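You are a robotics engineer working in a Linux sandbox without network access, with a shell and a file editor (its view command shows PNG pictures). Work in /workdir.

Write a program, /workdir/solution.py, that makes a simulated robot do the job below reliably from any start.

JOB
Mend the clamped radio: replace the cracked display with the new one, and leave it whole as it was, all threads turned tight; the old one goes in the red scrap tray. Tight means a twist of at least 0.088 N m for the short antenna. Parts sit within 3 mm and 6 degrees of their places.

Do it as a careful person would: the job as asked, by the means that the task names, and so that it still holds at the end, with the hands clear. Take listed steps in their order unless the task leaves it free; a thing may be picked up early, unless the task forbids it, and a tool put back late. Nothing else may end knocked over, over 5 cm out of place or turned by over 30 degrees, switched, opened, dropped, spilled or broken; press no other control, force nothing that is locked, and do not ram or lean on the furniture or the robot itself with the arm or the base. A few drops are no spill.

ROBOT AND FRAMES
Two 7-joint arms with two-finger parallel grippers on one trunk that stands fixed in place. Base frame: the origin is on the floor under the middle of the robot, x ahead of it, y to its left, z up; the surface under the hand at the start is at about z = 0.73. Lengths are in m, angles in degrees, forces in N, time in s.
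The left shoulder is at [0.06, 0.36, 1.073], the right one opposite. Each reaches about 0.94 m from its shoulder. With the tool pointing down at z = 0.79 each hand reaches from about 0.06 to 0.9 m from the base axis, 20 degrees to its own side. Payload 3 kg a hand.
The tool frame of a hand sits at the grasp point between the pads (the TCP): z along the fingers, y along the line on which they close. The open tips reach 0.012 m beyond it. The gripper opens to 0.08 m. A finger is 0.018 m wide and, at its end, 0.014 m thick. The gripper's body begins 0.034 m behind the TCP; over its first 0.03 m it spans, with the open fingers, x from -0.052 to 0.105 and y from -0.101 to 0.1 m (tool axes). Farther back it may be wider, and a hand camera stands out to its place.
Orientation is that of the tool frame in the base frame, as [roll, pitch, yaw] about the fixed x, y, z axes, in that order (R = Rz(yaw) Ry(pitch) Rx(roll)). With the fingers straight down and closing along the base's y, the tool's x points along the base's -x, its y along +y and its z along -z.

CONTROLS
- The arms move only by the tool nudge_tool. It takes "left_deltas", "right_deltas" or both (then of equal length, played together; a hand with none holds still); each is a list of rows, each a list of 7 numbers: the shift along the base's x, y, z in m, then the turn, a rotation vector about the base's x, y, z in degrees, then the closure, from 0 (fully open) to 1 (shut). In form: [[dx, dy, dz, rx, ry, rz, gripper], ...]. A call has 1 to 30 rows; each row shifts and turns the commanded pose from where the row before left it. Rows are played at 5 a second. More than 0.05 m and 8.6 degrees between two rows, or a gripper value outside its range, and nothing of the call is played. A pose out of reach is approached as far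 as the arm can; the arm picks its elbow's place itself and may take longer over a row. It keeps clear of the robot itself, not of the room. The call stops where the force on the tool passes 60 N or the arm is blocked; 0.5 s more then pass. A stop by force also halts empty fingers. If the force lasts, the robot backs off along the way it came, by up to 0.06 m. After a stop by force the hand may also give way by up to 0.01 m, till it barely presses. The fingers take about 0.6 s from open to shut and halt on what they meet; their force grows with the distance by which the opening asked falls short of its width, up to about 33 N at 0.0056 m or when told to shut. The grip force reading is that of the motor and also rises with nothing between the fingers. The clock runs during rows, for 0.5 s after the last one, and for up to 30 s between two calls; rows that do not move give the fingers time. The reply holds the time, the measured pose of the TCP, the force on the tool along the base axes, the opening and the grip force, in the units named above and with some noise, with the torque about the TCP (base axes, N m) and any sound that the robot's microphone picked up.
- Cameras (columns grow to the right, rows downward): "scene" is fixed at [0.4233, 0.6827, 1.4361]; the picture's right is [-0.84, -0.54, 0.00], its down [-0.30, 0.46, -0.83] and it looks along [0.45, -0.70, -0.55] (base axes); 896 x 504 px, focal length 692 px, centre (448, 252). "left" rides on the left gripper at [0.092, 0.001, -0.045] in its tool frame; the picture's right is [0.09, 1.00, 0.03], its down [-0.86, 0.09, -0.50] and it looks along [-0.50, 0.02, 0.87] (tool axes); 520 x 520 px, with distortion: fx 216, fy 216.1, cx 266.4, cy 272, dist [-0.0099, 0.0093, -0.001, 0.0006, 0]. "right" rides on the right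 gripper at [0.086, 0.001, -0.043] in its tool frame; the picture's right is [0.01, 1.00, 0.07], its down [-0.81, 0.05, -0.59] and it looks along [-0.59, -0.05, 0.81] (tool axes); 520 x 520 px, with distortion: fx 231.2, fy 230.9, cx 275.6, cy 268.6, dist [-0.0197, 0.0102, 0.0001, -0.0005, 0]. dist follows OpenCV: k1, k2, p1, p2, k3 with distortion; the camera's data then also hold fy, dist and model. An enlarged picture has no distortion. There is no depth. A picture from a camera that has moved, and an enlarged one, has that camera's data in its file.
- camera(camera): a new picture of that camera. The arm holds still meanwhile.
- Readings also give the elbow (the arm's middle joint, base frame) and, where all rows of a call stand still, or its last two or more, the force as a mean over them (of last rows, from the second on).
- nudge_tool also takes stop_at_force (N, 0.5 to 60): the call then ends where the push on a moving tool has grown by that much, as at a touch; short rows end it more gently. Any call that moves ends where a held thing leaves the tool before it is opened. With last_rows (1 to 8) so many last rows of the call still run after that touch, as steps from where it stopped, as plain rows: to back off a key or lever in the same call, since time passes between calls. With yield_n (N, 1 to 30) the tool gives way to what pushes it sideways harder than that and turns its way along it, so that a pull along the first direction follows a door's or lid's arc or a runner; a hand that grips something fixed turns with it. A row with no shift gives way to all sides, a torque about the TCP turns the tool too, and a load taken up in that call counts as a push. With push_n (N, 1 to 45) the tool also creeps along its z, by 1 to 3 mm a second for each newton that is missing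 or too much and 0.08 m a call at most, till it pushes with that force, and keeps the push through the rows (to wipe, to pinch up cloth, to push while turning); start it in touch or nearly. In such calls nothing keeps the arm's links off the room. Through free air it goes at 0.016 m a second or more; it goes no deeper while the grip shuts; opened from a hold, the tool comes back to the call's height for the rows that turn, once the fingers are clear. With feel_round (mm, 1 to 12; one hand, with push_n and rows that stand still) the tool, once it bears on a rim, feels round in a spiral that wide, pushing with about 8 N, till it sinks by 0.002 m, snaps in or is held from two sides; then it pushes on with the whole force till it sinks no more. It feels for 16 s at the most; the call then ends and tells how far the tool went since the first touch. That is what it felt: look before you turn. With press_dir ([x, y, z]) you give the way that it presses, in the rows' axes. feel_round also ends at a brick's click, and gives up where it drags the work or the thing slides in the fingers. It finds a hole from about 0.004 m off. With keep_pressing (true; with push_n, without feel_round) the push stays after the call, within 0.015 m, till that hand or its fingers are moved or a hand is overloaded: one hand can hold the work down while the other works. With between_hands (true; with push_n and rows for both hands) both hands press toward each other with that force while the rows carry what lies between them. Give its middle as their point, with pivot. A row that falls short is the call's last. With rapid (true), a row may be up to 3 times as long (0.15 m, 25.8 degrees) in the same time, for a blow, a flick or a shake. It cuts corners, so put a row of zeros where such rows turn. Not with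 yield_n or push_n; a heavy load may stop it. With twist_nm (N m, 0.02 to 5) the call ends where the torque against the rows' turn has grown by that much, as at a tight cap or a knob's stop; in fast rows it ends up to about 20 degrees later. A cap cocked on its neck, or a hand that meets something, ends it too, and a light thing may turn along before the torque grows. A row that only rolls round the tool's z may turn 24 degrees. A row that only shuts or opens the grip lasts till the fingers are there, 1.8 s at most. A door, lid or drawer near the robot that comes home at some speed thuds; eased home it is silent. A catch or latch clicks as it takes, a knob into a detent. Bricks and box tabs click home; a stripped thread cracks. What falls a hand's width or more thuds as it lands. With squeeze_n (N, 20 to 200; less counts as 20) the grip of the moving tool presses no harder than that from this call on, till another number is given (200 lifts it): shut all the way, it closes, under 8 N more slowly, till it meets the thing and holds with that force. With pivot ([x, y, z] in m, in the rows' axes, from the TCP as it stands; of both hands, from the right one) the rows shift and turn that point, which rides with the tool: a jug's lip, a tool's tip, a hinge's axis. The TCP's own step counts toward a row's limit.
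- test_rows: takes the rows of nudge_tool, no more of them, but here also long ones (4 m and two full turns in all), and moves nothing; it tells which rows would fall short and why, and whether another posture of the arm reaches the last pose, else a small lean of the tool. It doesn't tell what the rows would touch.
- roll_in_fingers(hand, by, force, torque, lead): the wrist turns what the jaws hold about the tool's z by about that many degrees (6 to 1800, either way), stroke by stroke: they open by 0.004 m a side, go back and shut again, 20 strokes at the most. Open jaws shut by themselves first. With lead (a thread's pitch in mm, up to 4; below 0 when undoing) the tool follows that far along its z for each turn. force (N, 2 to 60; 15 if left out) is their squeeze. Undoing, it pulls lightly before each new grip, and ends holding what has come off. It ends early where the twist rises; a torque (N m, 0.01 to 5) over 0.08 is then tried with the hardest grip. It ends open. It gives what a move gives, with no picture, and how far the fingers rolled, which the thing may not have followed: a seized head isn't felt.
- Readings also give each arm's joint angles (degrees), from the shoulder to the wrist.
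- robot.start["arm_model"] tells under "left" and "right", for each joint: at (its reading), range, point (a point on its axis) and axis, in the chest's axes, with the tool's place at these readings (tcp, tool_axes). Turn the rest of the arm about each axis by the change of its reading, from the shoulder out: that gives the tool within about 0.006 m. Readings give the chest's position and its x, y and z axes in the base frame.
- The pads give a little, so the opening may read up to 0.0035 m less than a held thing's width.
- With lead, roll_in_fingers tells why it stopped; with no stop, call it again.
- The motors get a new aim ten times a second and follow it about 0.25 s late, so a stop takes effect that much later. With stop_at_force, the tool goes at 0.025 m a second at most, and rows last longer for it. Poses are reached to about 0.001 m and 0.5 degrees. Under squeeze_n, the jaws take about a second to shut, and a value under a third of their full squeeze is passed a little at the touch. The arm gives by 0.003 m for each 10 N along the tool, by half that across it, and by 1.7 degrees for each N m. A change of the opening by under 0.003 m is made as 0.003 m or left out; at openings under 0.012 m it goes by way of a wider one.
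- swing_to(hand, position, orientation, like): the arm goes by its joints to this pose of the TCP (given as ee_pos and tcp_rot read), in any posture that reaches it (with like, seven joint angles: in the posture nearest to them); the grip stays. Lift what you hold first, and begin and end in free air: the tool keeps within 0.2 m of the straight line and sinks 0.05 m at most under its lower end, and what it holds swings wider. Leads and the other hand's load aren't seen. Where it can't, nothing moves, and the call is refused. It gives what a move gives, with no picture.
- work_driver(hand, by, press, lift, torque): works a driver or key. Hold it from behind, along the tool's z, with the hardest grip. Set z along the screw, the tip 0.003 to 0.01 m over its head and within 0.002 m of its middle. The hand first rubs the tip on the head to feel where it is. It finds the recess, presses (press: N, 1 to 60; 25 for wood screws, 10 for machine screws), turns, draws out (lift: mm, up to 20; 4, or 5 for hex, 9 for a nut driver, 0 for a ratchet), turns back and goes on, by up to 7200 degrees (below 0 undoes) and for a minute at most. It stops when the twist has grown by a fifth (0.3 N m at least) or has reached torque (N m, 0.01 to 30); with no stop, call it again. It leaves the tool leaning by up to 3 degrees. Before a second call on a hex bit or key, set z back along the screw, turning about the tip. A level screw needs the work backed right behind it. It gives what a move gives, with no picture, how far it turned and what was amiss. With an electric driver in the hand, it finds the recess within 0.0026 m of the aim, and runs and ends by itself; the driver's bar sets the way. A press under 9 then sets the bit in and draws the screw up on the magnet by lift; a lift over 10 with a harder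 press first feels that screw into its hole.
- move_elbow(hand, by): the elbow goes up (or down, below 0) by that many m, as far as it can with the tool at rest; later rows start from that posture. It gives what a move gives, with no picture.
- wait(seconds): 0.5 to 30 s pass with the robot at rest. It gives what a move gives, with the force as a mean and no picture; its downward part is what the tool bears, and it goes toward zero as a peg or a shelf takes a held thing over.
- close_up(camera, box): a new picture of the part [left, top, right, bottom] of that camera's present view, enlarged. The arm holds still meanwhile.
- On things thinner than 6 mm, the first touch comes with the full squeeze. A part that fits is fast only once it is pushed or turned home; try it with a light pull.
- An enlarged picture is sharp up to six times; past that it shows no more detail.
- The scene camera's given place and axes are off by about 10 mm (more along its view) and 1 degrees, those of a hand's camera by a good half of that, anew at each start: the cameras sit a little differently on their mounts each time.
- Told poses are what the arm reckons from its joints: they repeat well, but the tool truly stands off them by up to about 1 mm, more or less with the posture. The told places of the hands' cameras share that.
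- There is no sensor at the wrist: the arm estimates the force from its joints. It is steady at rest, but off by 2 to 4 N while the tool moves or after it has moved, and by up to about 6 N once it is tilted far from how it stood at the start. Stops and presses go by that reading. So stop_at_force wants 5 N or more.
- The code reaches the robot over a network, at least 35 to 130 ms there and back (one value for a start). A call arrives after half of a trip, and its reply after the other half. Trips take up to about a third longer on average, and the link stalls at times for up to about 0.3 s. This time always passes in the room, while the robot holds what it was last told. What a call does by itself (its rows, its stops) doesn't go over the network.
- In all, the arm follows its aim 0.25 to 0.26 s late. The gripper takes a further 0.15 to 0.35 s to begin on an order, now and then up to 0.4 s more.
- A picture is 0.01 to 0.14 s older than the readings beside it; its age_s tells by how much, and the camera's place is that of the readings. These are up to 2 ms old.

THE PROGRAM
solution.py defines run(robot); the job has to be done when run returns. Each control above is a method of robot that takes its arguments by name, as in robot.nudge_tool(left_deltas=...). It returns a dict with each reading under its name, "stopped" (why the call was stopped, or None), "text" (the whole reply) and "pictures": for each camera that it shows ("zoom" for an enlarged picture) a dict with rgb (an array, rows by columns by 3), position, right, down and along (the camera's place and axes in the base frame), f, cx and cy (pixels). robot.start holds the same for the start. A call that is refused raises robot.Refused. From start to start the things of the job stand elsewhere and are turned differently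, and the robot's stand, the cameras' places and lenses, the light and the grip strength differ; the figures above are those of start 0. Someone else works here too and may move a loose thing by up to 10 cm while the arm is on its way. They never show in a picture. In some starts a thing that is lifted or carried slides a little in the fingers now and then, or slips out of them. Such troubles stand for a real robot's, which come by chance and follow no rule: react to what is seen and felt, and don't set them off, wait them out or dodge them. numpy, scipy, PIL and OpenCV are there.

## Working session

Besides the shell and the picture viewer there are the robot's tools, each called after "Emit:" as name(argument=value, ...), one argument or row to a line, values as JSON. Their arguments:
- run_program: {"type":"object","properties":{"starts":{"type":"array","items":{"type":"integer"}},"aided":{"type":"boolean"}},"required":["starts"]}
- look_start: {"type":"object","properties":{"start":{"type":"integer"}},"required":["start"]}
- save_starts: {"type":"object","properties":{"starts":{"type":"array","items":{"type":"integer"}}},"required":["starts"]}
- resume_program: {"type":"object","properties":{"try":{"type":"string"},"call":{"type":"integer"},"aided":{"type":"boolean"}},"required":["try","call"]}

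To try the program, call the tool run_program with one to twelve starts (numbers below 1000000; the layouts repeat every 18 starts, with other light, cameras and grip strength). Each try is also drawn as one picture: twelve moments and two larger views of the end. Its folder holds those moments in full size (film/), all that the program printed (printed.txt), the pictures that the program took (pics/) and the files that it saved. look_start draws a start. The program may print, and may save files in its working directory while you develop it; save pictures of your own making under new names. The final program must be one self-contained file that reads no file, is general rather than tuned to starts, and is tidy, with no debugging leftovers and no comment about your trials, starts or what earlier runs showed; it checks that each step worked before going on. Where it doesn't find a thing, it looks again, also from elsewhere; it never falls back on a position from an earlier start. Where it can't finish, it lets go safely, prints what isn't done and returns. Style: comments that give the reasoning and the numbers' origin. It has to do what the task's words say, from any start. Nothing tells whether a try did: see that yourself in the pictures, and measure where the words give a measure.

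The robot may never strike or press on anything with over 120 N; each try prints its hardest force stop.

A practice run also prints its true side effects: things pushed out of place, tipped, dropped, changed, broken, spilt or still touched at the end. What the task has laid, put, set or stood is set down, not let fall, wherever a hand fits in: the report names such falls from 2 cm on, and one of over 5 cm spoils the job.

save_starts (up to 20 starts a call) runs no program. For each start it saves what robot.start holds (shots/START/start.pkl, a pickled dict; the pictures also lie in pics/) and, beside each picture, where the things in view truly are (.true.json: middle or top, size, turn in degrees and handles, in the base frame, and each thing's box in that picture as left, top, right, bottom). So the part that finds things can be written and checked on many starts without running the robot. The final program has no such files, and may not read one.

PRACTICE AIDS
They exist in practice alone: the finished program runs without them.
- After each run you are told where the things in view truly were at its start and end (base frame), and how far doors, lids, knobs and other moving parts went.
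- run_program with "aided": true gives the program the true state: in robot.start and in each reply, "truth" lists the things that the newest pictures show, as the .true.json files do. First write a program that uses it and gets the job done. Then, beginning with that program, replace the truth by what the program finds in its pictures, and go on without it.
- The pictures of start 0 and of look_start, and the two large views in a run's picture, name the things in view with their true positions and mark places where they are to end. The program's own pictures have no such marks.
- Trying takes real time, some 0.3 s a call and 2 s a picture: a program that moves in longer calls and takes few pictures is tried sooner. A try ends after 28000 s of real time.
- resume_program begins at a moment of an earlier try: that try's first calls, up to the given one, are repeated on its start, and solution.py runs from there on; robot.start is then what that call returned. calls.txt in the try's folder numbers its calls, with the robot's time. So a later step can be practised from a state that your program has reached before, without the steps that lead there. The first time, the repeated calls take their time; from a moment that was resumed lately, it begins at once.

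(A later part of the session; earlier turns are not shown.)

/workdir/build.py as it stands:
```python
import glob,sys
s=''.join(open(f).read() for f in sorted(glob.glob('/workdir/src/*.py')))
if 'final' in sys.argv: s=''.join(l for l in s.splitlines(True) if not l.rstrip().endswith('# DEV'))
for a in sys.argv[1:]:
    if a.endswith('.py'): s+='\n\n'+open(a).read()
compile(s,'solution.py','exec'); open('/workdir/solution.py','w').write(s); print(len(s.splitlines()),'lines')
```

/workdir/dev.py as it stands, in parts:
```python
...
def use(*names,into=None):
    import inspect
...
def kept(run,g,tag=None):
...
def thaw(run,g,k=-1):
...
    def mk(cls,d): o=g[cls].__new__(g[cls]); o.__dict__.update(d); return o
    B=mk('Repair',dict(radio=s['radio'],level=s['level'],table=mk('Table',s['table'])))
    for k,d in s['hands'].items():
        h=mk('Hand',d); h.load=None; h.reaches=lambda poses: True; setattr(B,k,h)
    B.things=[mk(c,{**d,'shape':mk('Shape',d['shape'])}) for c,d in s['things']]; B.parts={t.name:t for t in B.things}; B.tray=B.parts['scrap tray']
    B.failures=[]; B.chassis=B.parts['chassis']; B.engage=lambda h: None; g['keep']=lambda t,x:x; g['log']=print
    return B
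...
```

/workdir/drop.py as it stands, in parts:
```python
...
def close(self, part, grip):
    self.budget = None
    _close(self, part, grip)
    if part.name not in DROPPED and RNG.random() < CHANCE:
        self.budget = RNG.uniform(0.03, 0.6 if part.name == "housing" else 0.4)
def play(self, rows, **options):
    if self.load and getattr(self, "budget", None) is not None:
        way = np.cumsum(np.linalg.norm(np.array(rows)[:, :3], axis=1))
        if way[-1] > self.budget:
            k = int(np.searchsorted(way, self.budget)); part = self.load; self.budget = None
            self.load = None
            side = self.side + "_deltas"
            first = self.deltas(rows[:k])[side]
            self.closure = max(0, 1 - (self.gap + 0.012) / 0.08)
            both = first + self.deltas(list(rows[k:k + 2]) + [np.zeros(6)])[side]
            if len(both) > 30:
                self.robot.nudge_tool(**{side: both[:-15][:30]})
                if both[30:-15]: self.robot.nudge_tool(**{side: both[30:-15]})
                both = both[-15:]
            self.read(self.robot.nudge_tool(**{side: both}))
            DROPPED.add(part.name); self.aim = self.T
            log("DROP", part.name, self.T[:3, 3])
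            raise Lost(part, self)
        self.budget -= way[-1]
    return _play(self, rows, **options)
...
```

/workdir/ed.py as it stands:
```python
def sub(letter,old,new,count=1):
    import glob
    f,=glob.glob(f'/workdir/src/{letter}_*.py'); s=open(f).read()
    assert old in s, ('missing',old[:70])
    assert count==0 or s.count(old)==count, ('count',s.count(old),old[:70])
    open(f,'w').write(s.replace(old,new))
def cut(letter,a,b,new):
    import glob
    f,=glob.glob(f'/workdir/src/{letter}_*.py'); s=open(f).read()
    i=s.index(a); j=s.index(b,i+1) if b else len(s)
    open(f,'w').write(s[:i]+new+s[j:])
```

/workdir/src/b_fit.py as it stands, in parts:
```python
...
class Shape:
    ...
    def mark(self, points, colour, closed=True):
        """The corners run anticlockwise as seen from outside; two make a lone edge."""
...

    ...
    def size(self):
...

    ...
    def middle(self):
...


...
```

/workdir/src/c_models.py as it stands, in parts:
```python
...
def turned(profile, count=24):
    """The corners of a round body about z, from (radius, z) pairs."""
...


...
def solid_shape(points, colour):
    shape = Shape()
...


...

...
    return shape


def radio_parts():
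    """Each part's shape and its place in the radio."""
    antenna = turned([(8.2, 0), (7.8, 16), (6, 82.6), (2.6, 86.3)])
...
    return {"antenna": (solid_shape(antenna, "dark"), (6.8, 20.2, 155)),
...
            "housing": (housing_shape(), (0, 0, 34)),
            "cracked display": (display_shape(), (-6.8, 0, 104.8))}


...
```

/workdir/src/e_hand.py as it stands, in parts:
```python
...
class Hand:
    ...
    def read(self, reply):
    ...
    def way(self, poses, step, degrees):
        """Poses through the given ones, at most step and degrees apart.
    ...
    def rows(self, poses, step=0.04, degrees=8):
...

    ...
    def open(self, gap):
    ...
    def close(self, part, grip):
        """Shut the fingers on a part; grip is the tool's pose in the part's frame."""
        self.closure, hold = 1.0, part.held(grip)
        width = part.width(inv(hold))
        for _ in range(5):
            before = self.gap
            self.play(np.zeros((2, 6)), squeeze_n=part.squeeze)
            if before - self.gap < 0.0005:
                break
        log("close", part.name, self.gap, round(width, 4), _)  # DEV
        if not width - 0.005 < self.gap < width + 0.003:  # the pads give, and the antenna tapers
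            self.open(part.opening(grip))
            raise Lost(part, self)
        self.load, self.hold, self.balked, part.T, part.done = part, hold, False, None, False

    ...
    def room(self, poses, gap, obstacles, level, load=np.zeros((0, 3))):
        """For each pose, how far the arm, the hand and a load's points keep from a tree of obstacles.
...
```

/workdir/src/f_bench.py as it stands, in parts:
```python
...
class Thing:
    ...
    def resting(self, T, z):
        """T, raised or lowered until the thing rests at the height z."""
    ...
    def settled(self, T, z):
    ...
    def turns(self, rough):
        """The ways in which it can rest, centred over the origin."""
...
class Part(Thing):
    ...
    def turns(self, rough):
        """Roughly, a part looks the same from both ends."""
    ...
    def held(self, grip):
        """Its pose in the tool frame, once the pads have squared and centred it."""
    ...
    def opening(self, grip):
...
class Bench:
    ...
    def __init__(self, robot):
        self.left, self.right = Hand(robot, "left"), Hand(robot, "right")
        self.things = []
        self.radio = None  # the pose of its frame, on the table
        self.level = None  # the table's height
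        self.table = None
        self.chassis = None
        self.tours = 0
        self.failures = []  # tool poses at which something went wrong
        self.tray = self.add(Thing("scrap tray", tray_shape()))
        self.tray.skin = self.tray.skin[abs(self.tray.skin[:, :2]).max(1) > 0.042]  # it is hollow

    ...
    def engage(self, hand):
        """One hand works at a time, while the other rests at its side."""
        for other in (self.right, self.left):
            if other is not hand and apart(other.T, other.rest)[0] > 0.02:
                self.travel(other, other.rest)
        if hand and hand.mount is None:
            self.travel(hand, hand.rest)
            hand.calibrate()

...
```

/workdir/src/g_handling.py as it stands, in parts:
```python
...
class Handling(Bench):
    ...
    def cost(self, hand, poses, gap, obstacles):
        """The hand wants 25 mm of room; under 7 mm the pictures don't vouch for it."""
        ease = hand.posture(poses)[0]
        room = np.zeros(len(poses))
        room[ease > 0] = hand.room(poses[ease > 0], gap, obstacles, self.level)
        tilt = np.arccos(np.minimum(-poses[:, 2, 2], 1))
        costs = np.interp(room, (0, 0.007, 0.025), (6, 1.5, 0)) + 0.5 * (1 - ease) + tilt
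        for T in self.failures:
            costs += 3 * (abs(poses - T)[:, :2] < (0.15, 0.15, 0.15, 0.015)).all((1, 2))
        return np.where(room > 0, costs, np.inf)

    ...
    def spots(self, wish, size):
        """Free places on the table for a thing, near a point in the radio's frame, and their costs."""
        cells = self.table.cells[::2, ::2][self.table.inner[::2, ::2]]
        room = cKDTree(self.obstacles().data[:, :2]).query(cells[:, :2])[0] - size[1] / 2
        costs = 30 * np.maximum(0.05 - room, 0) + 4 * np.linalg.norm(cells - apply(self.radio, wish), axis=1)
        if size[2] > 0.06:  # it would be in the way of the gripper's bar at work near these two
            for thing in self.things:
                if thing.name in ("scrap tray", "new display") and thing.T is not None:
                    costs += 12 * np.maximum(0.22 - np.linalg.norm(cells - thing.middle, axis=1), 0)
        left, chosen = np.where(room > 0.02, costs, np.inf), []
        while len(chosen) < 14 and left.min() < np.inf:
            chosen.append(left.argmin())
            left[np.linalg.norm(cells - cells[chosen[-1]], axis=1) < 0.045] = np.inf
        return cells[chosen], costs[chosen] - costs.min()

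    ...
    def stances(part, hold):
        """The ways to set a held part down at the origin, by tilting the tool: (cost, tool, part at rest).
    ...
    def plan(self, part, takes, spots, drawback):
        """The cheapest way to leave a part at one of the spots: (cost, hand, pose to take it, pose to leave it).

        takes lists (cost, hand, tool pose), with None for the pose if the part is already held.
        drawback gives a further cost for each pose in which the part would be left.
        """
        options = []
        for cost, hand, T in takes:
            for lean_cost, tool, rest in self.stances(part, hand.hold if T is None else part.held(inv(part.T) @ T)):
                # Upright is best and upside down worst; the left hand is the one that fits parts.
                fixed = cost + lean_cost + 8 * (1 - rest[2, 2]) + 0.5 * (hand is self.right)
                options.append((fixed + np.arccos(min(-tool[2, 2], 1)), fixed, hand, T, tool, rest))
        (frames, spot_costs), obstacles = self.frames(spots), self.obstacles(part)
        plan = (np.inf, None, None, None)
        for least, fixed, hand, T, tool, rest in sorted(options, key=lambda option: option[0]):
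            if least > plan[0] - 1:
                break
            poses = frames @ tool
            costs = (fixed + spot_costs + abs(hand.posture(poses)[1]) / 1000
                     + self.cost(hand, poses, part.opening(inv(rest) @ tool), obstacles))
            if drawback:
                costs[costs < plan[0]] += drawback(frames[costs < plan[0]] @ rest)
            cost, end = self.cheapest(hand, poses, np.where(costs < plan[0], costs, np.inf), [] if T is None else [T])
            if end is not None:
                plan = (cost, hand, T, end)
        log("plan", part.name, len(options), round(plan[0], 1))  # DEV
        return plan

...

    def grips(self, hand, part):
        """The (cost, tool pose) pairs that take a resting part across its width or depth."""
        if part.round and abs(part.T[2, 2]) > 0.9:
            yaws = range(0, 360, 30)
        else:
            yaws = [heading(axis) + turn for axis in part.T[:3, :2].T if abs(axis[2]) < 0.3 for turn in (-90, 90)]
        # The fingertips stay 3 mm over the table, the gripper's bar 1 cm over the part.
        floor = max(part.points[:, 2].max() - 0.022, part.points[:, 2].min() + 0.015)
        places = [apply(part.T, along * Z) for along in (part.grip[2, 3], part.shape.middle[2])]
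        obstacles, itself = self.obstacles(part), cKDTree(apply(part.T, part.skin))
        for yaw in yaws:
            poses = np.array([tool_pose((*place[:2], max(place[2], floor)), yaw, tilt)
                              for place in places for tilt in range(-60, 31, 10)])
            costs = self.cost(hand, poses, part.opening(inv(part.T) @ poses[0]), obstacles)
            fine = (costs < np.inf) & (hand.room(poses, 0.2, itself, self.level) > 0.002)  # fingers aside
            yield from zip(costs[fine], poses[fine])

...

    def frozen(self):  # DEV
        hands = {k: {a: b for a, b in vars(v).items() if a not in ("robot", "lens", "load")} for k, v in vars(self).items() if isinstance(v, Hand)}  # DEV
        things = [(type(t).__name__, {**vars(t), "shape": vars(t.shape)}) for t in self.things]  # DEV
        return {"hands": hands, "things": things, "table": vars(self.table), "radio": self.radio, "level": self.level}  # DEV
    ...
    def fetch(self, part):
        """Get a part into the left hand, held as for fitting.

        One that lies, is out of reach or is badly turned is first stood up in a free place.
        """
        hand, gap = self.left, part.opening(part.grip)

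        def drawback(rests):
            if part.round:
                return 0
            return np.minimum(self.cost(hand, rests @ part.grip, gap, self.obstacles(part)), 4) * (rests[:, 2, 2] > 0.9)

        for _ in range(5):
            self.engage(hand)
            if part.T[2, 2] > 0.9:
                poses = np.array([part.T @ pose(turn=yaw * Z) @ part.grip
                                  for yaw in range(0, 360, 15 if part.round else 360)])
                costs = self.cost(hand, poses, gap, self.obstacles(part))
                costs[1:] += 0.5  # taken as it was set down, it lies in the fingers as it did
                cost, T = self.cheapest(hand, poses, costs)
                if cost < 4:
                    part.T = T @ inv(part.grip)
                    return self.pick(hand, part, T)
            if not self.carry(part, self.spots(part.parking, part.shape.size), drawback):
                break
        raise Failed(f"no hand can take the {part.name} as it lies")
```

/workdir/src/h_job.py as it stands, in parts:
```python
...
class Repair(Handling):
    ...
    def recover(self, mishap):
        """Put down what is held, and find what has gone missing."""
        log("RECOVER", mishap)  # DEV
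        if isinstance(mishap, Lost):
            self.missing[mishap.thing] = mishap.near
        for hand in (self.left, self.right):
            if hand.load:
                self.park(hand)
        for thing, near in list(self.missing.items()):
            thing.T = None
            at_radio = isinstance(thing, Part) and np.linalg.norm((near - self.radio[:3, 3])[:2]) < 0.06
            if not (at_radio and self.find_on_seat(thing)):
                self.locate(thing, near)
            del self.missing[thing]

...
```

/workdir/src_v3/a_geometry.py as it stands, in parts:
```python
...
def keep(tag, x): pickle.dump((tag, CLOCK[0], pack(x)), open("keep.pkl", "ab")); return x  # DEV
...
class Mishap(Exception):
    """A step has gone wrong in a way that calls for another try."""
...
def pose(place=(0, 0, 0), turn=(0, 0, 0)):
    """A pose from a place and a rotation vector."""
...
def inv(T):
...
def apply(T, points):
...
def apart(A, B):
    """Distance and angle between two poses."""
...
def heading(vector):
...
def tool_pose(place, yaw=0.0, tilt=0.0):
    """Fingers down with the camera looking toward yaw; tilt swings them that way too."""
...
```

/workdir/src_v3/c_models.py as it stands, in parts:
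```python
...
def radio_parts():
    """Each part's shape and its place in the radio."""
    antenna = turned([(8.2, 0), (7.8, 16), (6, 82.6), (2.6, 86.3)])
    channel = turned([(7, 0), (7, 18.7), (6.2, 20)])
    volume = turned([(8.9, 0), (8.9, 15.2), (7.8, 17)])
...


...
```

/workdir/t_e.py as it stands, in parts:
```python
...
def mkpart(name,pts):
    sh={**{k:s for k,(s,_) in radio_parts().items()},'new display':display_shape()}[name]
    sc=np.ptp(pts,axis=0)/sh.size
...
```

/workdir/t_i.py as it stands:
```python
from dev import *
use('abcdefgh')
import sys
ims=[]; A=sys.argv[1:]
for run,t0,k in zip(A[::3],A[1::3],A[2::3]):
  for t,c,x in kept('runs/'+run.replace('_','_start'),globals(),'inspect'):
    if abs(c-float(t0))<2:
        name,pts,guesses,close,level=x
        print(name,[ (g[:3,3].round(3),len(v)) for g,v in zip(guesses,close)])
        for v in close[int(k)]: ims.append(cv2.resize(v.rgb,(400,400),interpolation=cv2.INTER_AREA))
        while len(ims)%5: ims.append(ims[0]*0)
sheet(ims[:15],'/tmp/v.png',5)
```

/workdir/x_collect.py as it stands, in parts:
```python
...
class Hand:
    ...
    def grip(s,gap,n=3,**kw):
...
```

View /tmp/v.png

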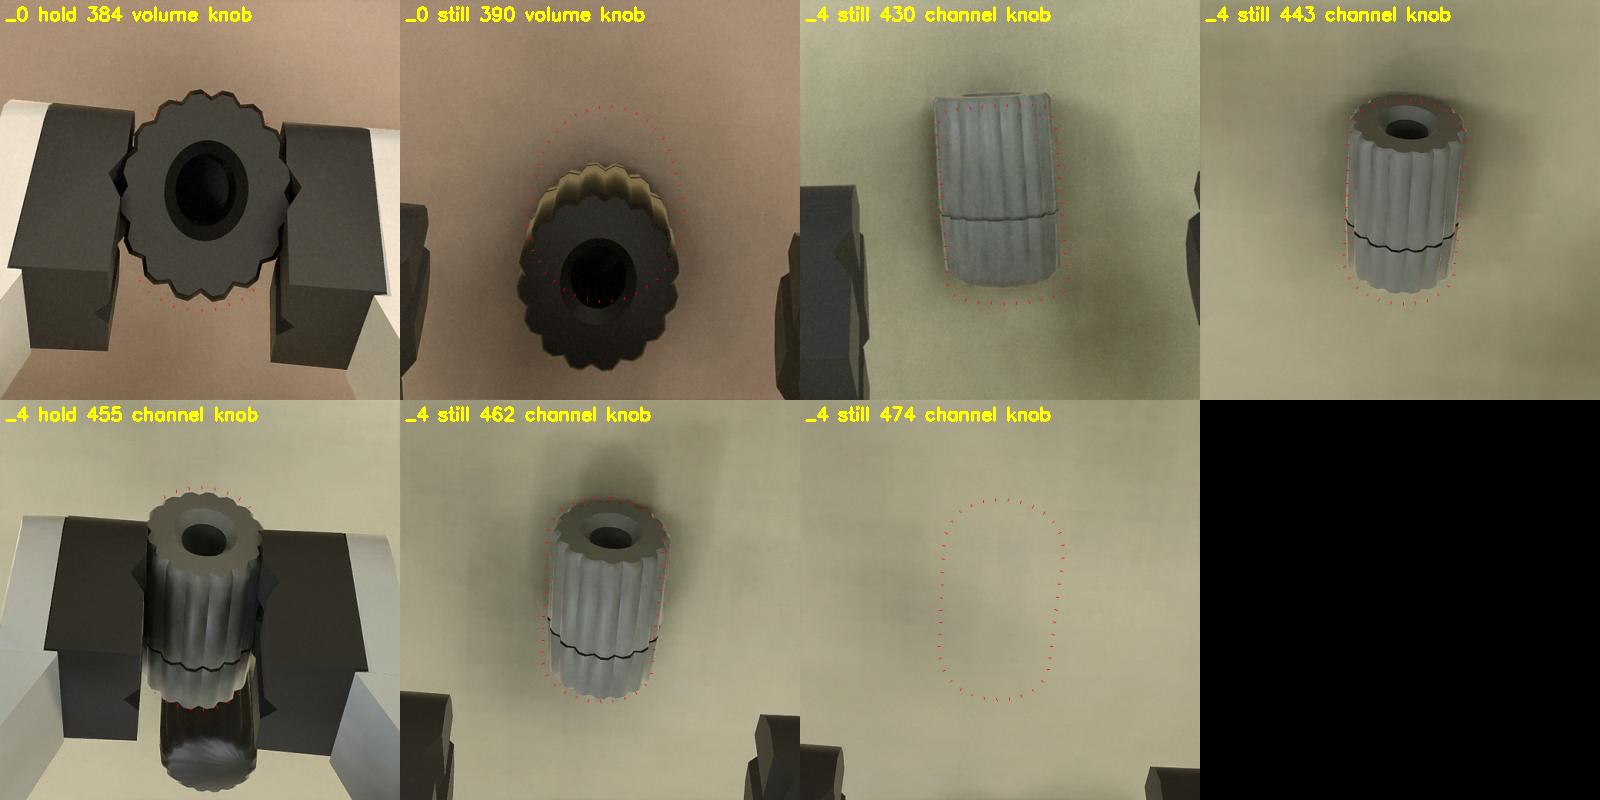

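```bash
cd /workdir && python - <<'E'
from ed import *
sub('c','''def radio_parts():''','''def knob_shape(profile, colour):
    shape = solid_shape(turned(profile), colour)
    shape.mark(turned([(2.9, 0)], 12)[::-1], "dark")  # bore
    return shape


def radio_parts():''')
cut('c','    channel = turned(','            "housing": (','''    channel = knob_shape([(7, 0), (7, 17.8), (6.6, 19.3)], "any")
    volume = knob_shape([(8.8, 0), (8.9, 14.7), (8, 16.3)], "dark")
    return {"antenna": (solid_shape(antenna, "dark"), (6.8, 20.2, 155)),
            "volume knob": (volume, (6.8, -20.7, 155.6)),
            "channel knob": (channel, (6.8, -1.8, 155.6)),
''')
s=open('dev.py').read()
s=s.replace("s=[x for t,c,x in kept(run,g,'bench')][k]","s=min(kept(run,g,'bench'),key=lambda e:abs(e[1]-k))[2]").replace("B.engage=lambda","B.failures=[]; B.chassis=B.parts['chassis']; B.engage=lambda")
open('dev.py','w').write(s)
E
cat > t_p.py <<'E'
from dev import *
use('abcdefgh')
for t in (482.1,509.6,537.3,624.2):
    B=thaw('runs/028_start0',globals(),t); part=B.parts['channel knob']
    print(t,part.middle,heading(part.T[:3,2]).round())
    for hand in (B.left,B.right):
        out=[]
        for c,T in B.grips(hand,part):
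            a=np.degrees(np.arcsin(-T[:3,2]@part.T[:3,2]))
            if a>15:
                up=[(round(l,1),round(np.degrees(np.arccos(-tool[2,2]))),round(tool[2,3]*1000)) for l,tool,rest in B.stances(part,part.held(inv(part.T)@T)) if rest[2,2]>0.9]
                out.append((round(a),round(c,1),min(up,key=lambda u:u[1]) if up else None))
        print('  ',hand.side,[(a,float(c),u and (float(u[0]),)+u[1:]) for a,c,u in out])
E
python t_p.py; python t_i.py 028_0 914.5 0
```

```text
482.1 [0.5881 0.0922 0.737 ] 21.0
   left []
   right []
509.6 [0.6106 0.1795 0.737 ] -30.0
   left [(20, 5.7, None)]
   right []
537.3 [0.58   0.0898 0.737 ] -15.0
   left []
   right []
624.2 [0.6075 0.1784 0.737 ] -89.0
   left []
   right [(20, 1.6, (2.6, 50, 18)), (20, 1.3, (2.6, 50, 14))]
cracked display [(array([ 0.741, -0.017,  0.735]), 4), (array([ 0.749, -0.022,  0.735]), 3), (array([ 0.73 , -0.105,  0.73 ]), 4), (array([ 0.766, -0.058,  0.735]), 3), (array([ 0.756, -0.187,  0.735]), 5)]
```

View /tmp/v.png

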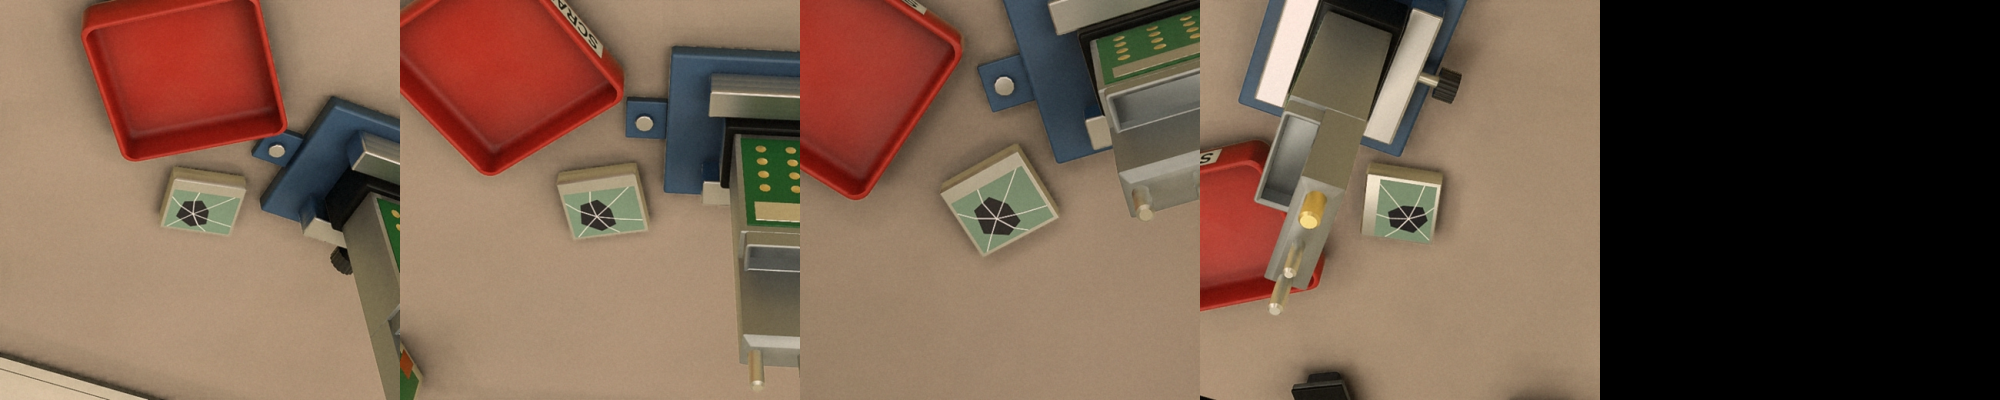

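```bash
cd /workdir && python - <<'E'
from ed import *
cut('g','    def grips(self, hand, part):','    def frozen(self):','''    def grips(self, hand, part, skew):
        """The (cost, tool pose) pairs that take a resting part, skew degrees off one of its short axes."""
        if part.round and abs(part.T[2, 2]) > 0.9:
            yaws = range(skew, 360, 30)
        else:
            yaws = {heading(axis) + turn + off for axis, length in zip(part.T[:3, :3].T, part.shape.size)
                    if abs(axis[2]) < 0.6 and length < 0.07 for turn in (-90, 90) for off in (-skew, skew)}
        ends = (part.grip[2, 3], part.shape.middle[2], 0.015)[:3 if part.shape.size[2] > 0.07 else 2]
        places, skin = apply(part.T, np.outer(ends, Z)), apply(part.T, part.skin)
        for place in places:  # the fingertips stay 3 mm over the ground, the gripper's bar 1 cm over the part
            near = skin[np.linalg.norm((skin - place)[:, :2], axis=1) < 0.03, 2]
            place[2] = max(place[2], near.max() - 0.022, skin[:, 2].min() + 0.015)
        obstacles, itself = self.obstacles(part), cKDTree(skin)
        for yaw in yaws:
            poses = np.array([tool_pose(place, yaw, tilt)
                              for place in np.unique(places.round(4), axis=0) for tilt in range(-60, 31, 10)])
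            costs = self.cost(hand, poses, part.opening(inv(part.T) @ poses[0]), obstacles)
            fine = (costs < np.inf) & (hand.room(poses, 0.2, itself, self.level) > 0.002)  # fingers aside
            yield from zip(costs[fine] + skew / 10, poses[fine])

    def carry(self, part, spots, drawback=None):
        """Move a resting part to one of the spots with whichever hand does it best; tells whether one can."""
        self.engage(None)
        keep("bench", self.frozen())  # DEV
        takes = []
        for skew in (0, 15, 30):
            if all(cost > 1 + skew / 10 for cost, *_ in takes):
                takes += [(cost, hand, T) for hand in self.hands for cost, T in self.grips(hand, part, skew)]
        _, hand, T, _ = self.plan(part, takes, spots, drawback)
        if hand is None:
            return False
        self.pick(hand, part, T)
        if not self.put_down(hand, spots, drawback):
            raise Mishap(f"the {part.name} has turned in the fingers")
        return True

''')
cut('g','        def drawback(rests):','        for _ in range(5):','''        def drawback(rests):
            """The cost of the next grip: as for fitting, or slanting from the top of a lying part."""
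            if rests[0][2, 2] > 0.9:
                grips = [pose(turn=yaw * Z) @ part.grip for yaw in range(0, 360, 60 if part.round else 360)]
            else:
                place = (*apply(rests[0], part.grip[:3, 3])[:2], self.level + 0.016)
                grips = [inv(rests[0]) @ tool_pose(place, heading(rests[0][:3, 2]) + yaw, tilt)
                         for yaw, tilt in ((180, 30), (0, -45))]
            return np.min([self.cost(hand, rests @ grip, gap, obstacles) for grip in grips], axis=0, initial=4)

''')
sub('g','''        hand, gap = self.left, part.opening(part.grip)
''','''        hand, gap, obstacles = self.left, part.opening(part.grip), self.obstacles(part)
''')
sub('g','''            if drawback:
''','''            if drawback and costs.min() < plan[0]:
''')
sub('g','len(chosen) < 14','len(chosen) < 24')
sub('f','''        self.left, self.right = Hand(robot, "left"), Hand(robot, "right")
''','''        self.hands = self.right, self.left = Hand(robot, "right"), Hand(robot, "left")
''')
sub('f','for other in (self.right, self.left):','for other in self.hands:')
sub('h','for hand in (self.left, self.right):','for hand in self.hands:',2)
s=open('dev.py').read().replace("B.failures=[];","B.failures=[]; B.hands=(B.right,B.left);"); open('dev.py','w').write(s)
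s=open('drop.py').read().replace("if way[-1] > self.budget:","if way[-1] > self.budget and (not options or rows[0][2] > 0):"); open('drop.py','w').write(s)
E
cat > t_dry.py <<'E'
"""Planner dry run: random resting poses; count carries until the part can be fitted."""
from dev import *
use('abcdefgh')
import sys,time,collections
rng=np.random.default_rng(int(sys.argv[2])); N=int(sys.argv[3]); G=globals()
runs=[r for r in sorted(glob.glob(sys.argv[1])) if any(True for _ in kept(r,G,'bench'))]
res=collections.defaultdict(list); t0=time.time()
for run in runs:
  B0=thaw(run,G,1e5); log=lambda *a:None
  for n in range(N):
    for h in B0.hands: h.reaches=None
    B=copy.deepcopy(B0)
    for h in B.hands: h.reaches=lambda p:True
    name=str(rng.choice(['antenna','volume knob','channel knob','housing','new display'])); part=B.parts[name]
    if part.round: B.parts['housing'].T=B.parts['housing'].home
    obs=B.obstacles(part); turns=part.turns(False)+([part.resting(pose(turn=180*X),0)]*4 if 'knob' in name else [])
    while True:
        T=pose(B.radio[:3,3]+[*rng.normal([-0.04,0.05],0.09),0],rng.uniform(0,360)*Z)@turns[rng.integers(len(turns))]
        sk=apply(T,part.skin)
        if obs.query(sk)[0].min()>0.005 and (abs(apply(inv(B.radio),sk)[:,:2])>(0.042,0.056)).any(1).all() and -0.22<apply(inv(B.radio),sk)[:,0].min() and apply(inv(B.radio),sk)[:,0].max()<0.19: break
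    part.T=T; seq=[]
    def pick(hand,part,T):
        seq.append(f"{hand.side[0]}{B.cost(hand,T[None],part.opening(inv(part.T)@T),B.obstacles(part))[0]:.1f}")
        hand.load,hand.hold,part.T=part,part.held(inv(part.T)@T),None
    def put_down(hand,spots,drawback=None):
        part=hand.load; *_,T=B.plan(part,[(0,hand,None)],spots,drawback)
        if T is None: return False
        part.T=part.settled(T@hand.hold,B.level); hand.load=None
        seq.append(f"({B.cost(hand,T[None],part.opening(inv(hand.hold)),B.obstacles(part))[0]:.1f} u{part.T[2,2]:.0f} l{apart(part.T,T@hand.hold)[1]:.0f})"); return True
    B.pick,B.put_down=pick,put_down
    try: B.fetch(part); k=len(seq)//2
    except (Failed,Mishap) as e: k=9
    res[name].append(k)
    if k>2 or len(sys.argv)>4: print(run[-2:],name,apply(inv(B.radio)@T,part.shape.middle).round(3),(inv(B.radio)@T)[:3,2].round(1),k,*seq)
for k,v in res.items(): print(k,sorted(collections.Counter(v).items()))
print(round(time.time()-t0),'s')
E
python t_dry.py 'runs/028_*' 0 8 v
```

```text
t0 new display [-0.084  0.087  0.02 ] [ 0.  0. -1.] 2 l3.8 (2.2 u-0 l15) l2.0 (2.0 u1 l0) l0.0
t0 housing [-0.141 -0.058  0.02 ] [ 1.  -0.1  0. ] 1 l0.7 (2.2 u1 l0) l0.0
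t0 antenna [0.102 0.006 0.044] [0. 0. 1.] 0 l1.1
t0 volume knob [-0.164 -0.068  0.009] [ 0.8 -0.6  0. ] 1 l3.3 (1.6 u1 l20) l0.1
t0 new display [-0.099  0.111  0.02 ] [ 0. -0. -1.] 3 r6.0 (1.5 u-0 l20) l0.5 (0.2 u-0 l0) l1.4 (1.5 u1 l0) l0.0
t0 channel knob [-0.089  0.064  0.007] [ 0. -1.  0.] 2 l1.0 (0.2 u0 l0) l0.9 (1.9 u1 l10) l0.0
t0 antenna [0.031 0.125 0.008] [-0.2  1.   0. ] 1 l1.0 (1.2 u1 l0) l0.0
t0 new display [-0.113 -0.073  0.02 ] [-0. -0. -1.] 2 l2.0 (0.9 u-0 l20) l1.7 (2.2 u1 l0) l0.0
t4 new display [-0.131 -0.048  0.005] [0.9 0.4 0. ] 2 l0.0 (0.0 u0 l0) l0.5 (1.0 u1 l0) l0.0
t4 channel knob [0.077 0.051 0.007] [-0.7  0.7  0. ] 2 r1.3 (0.3 u0 l0) l1.2 (1.1 u1 l10) l0.0
t4 housing [-0.141 -0.171  0.03 ] [1.  0.1 0. ] 1 l0.3 (1.2 u1 l0) l0.0
t4 housing [-0.089  0.026  0.03 ] [-0.1 -1.   0. ] 1 l1.0 (0.5 u1 l0) l0.0
t4 housing [0.038 0.147 0.019] [-1.  0.  0.] 1 l1.3 (1.6 u1 l0) l0.0
t4 new display [-0.01   0.105  0.021] [-0.  0. -1.] 9
t4 housing [-0.1   -0.086  0.063] [0. 0. 1.] 1 l0.2 (0.0 u1 l0) l0.0
t4 new display [-0.151 -0.061  0.021] [-0.8 -0.6  0. ] 1 l1.8 (1.2 u1 l10) l0.2
new display [(1, 1), (2, 3), (3, 1), (9, 1)]
housing [(1, 5)]
antenna [(0, 1), (1, 1)]
volume knob [(1, 1)]
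channel knob [(2, 2)]
16 s
```

```bash
cd /workdir && python - <<'E'
from ed import *
sub('g','(6, 1.5, 0)','(14, 2, 0)')
E
(OMP_NUM_THREADS=1 python t_dry.py 'runs/028_start0' 1 150 > /tmp/a.txt &  OMP_NUM_THREADS=1 python t_dry.py 'runs/028_start4' 2 150 > /tmp/b.txt; wait); cat /tmp/a.txt /tmp/b.txt | grep -vE "\] 3 " | cut -c1-170
```

```text
t0 channel knob [ 0.148 -0.057  0.007] [0.7 0.7 0. ] 9
t0 new display [ 0.151 -0.038  0.02 ] [0. 0. 1.] 9
t0 new display [-0.158  0.002  0.02 ] [-0. -0. -1.] 4 l0.0 (0.0 u-1 l0) l0.9 (1.3 u-0 l10) l0.0 (0.0 u-0 l0) l1.7 (2.3 u1 l0) l0.0
t0 new display [-0.048  0.08   0.022] [0.5 0.9 0. ] 9
t0 housing [0.122 0.015 0.061] [-0. -0. -1.] 4 l0.5 (0.2 u-1 l0) l0.5 (1.0 u-0 l5) l0.4 (0.7 u-0 l5) l0.7 (1.2 u1 l0) l0.0
t0 volume knob [ 0.082 -0.023  0.009] [ 0.8 -0.6  0. ] 9
channel knob [(0, 1), (1, 12), (2, 20), (9, 1)]
volume knob [(1, 13), (2, 14), (3, 1), (9, 1)]
antenna [(0, 1), (1, 19), (2, 9)]
housing [(0, 4), (1, 9), (2, 3), (3, 11), (4, 1)]
new display [(1, 10), (2, 13), (3, 4), (4, 1), (9, 2)]
169 s
new display [(0, 1), (1, 11), (2, 12)]
volume knob [(0, 2), (1, 12), (2, 17)]
channel knob [(1, 14), (2, 24)]
housing [(0, 8), (1, 14), (2, 9)]
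antenna [(0, 1), (1, 17), (2, 8)]
179 s
```

```bash
cd /workdir && python - <<'E'
from ed import *
sub('g','''        for _ in range(5):
            self.engage(hand)''','''        for _ in range(7):
            self.engage(hand)''')
s=open('drop.py').read().replace('RNG.uniform(0.03, 0.6 if part.name == "housing" else 0.4)','RNG.uniform(0.13, 0.36) if part.name == "housing" else RNG.uniform(0.05, 0.2) if "display" in part.name else RNG.uniform(0.025, 0.15)'); open('drop.py','w').write(s)
E
python build.py drop.py && python -c "import solution"
```

```text
1857 lines
```

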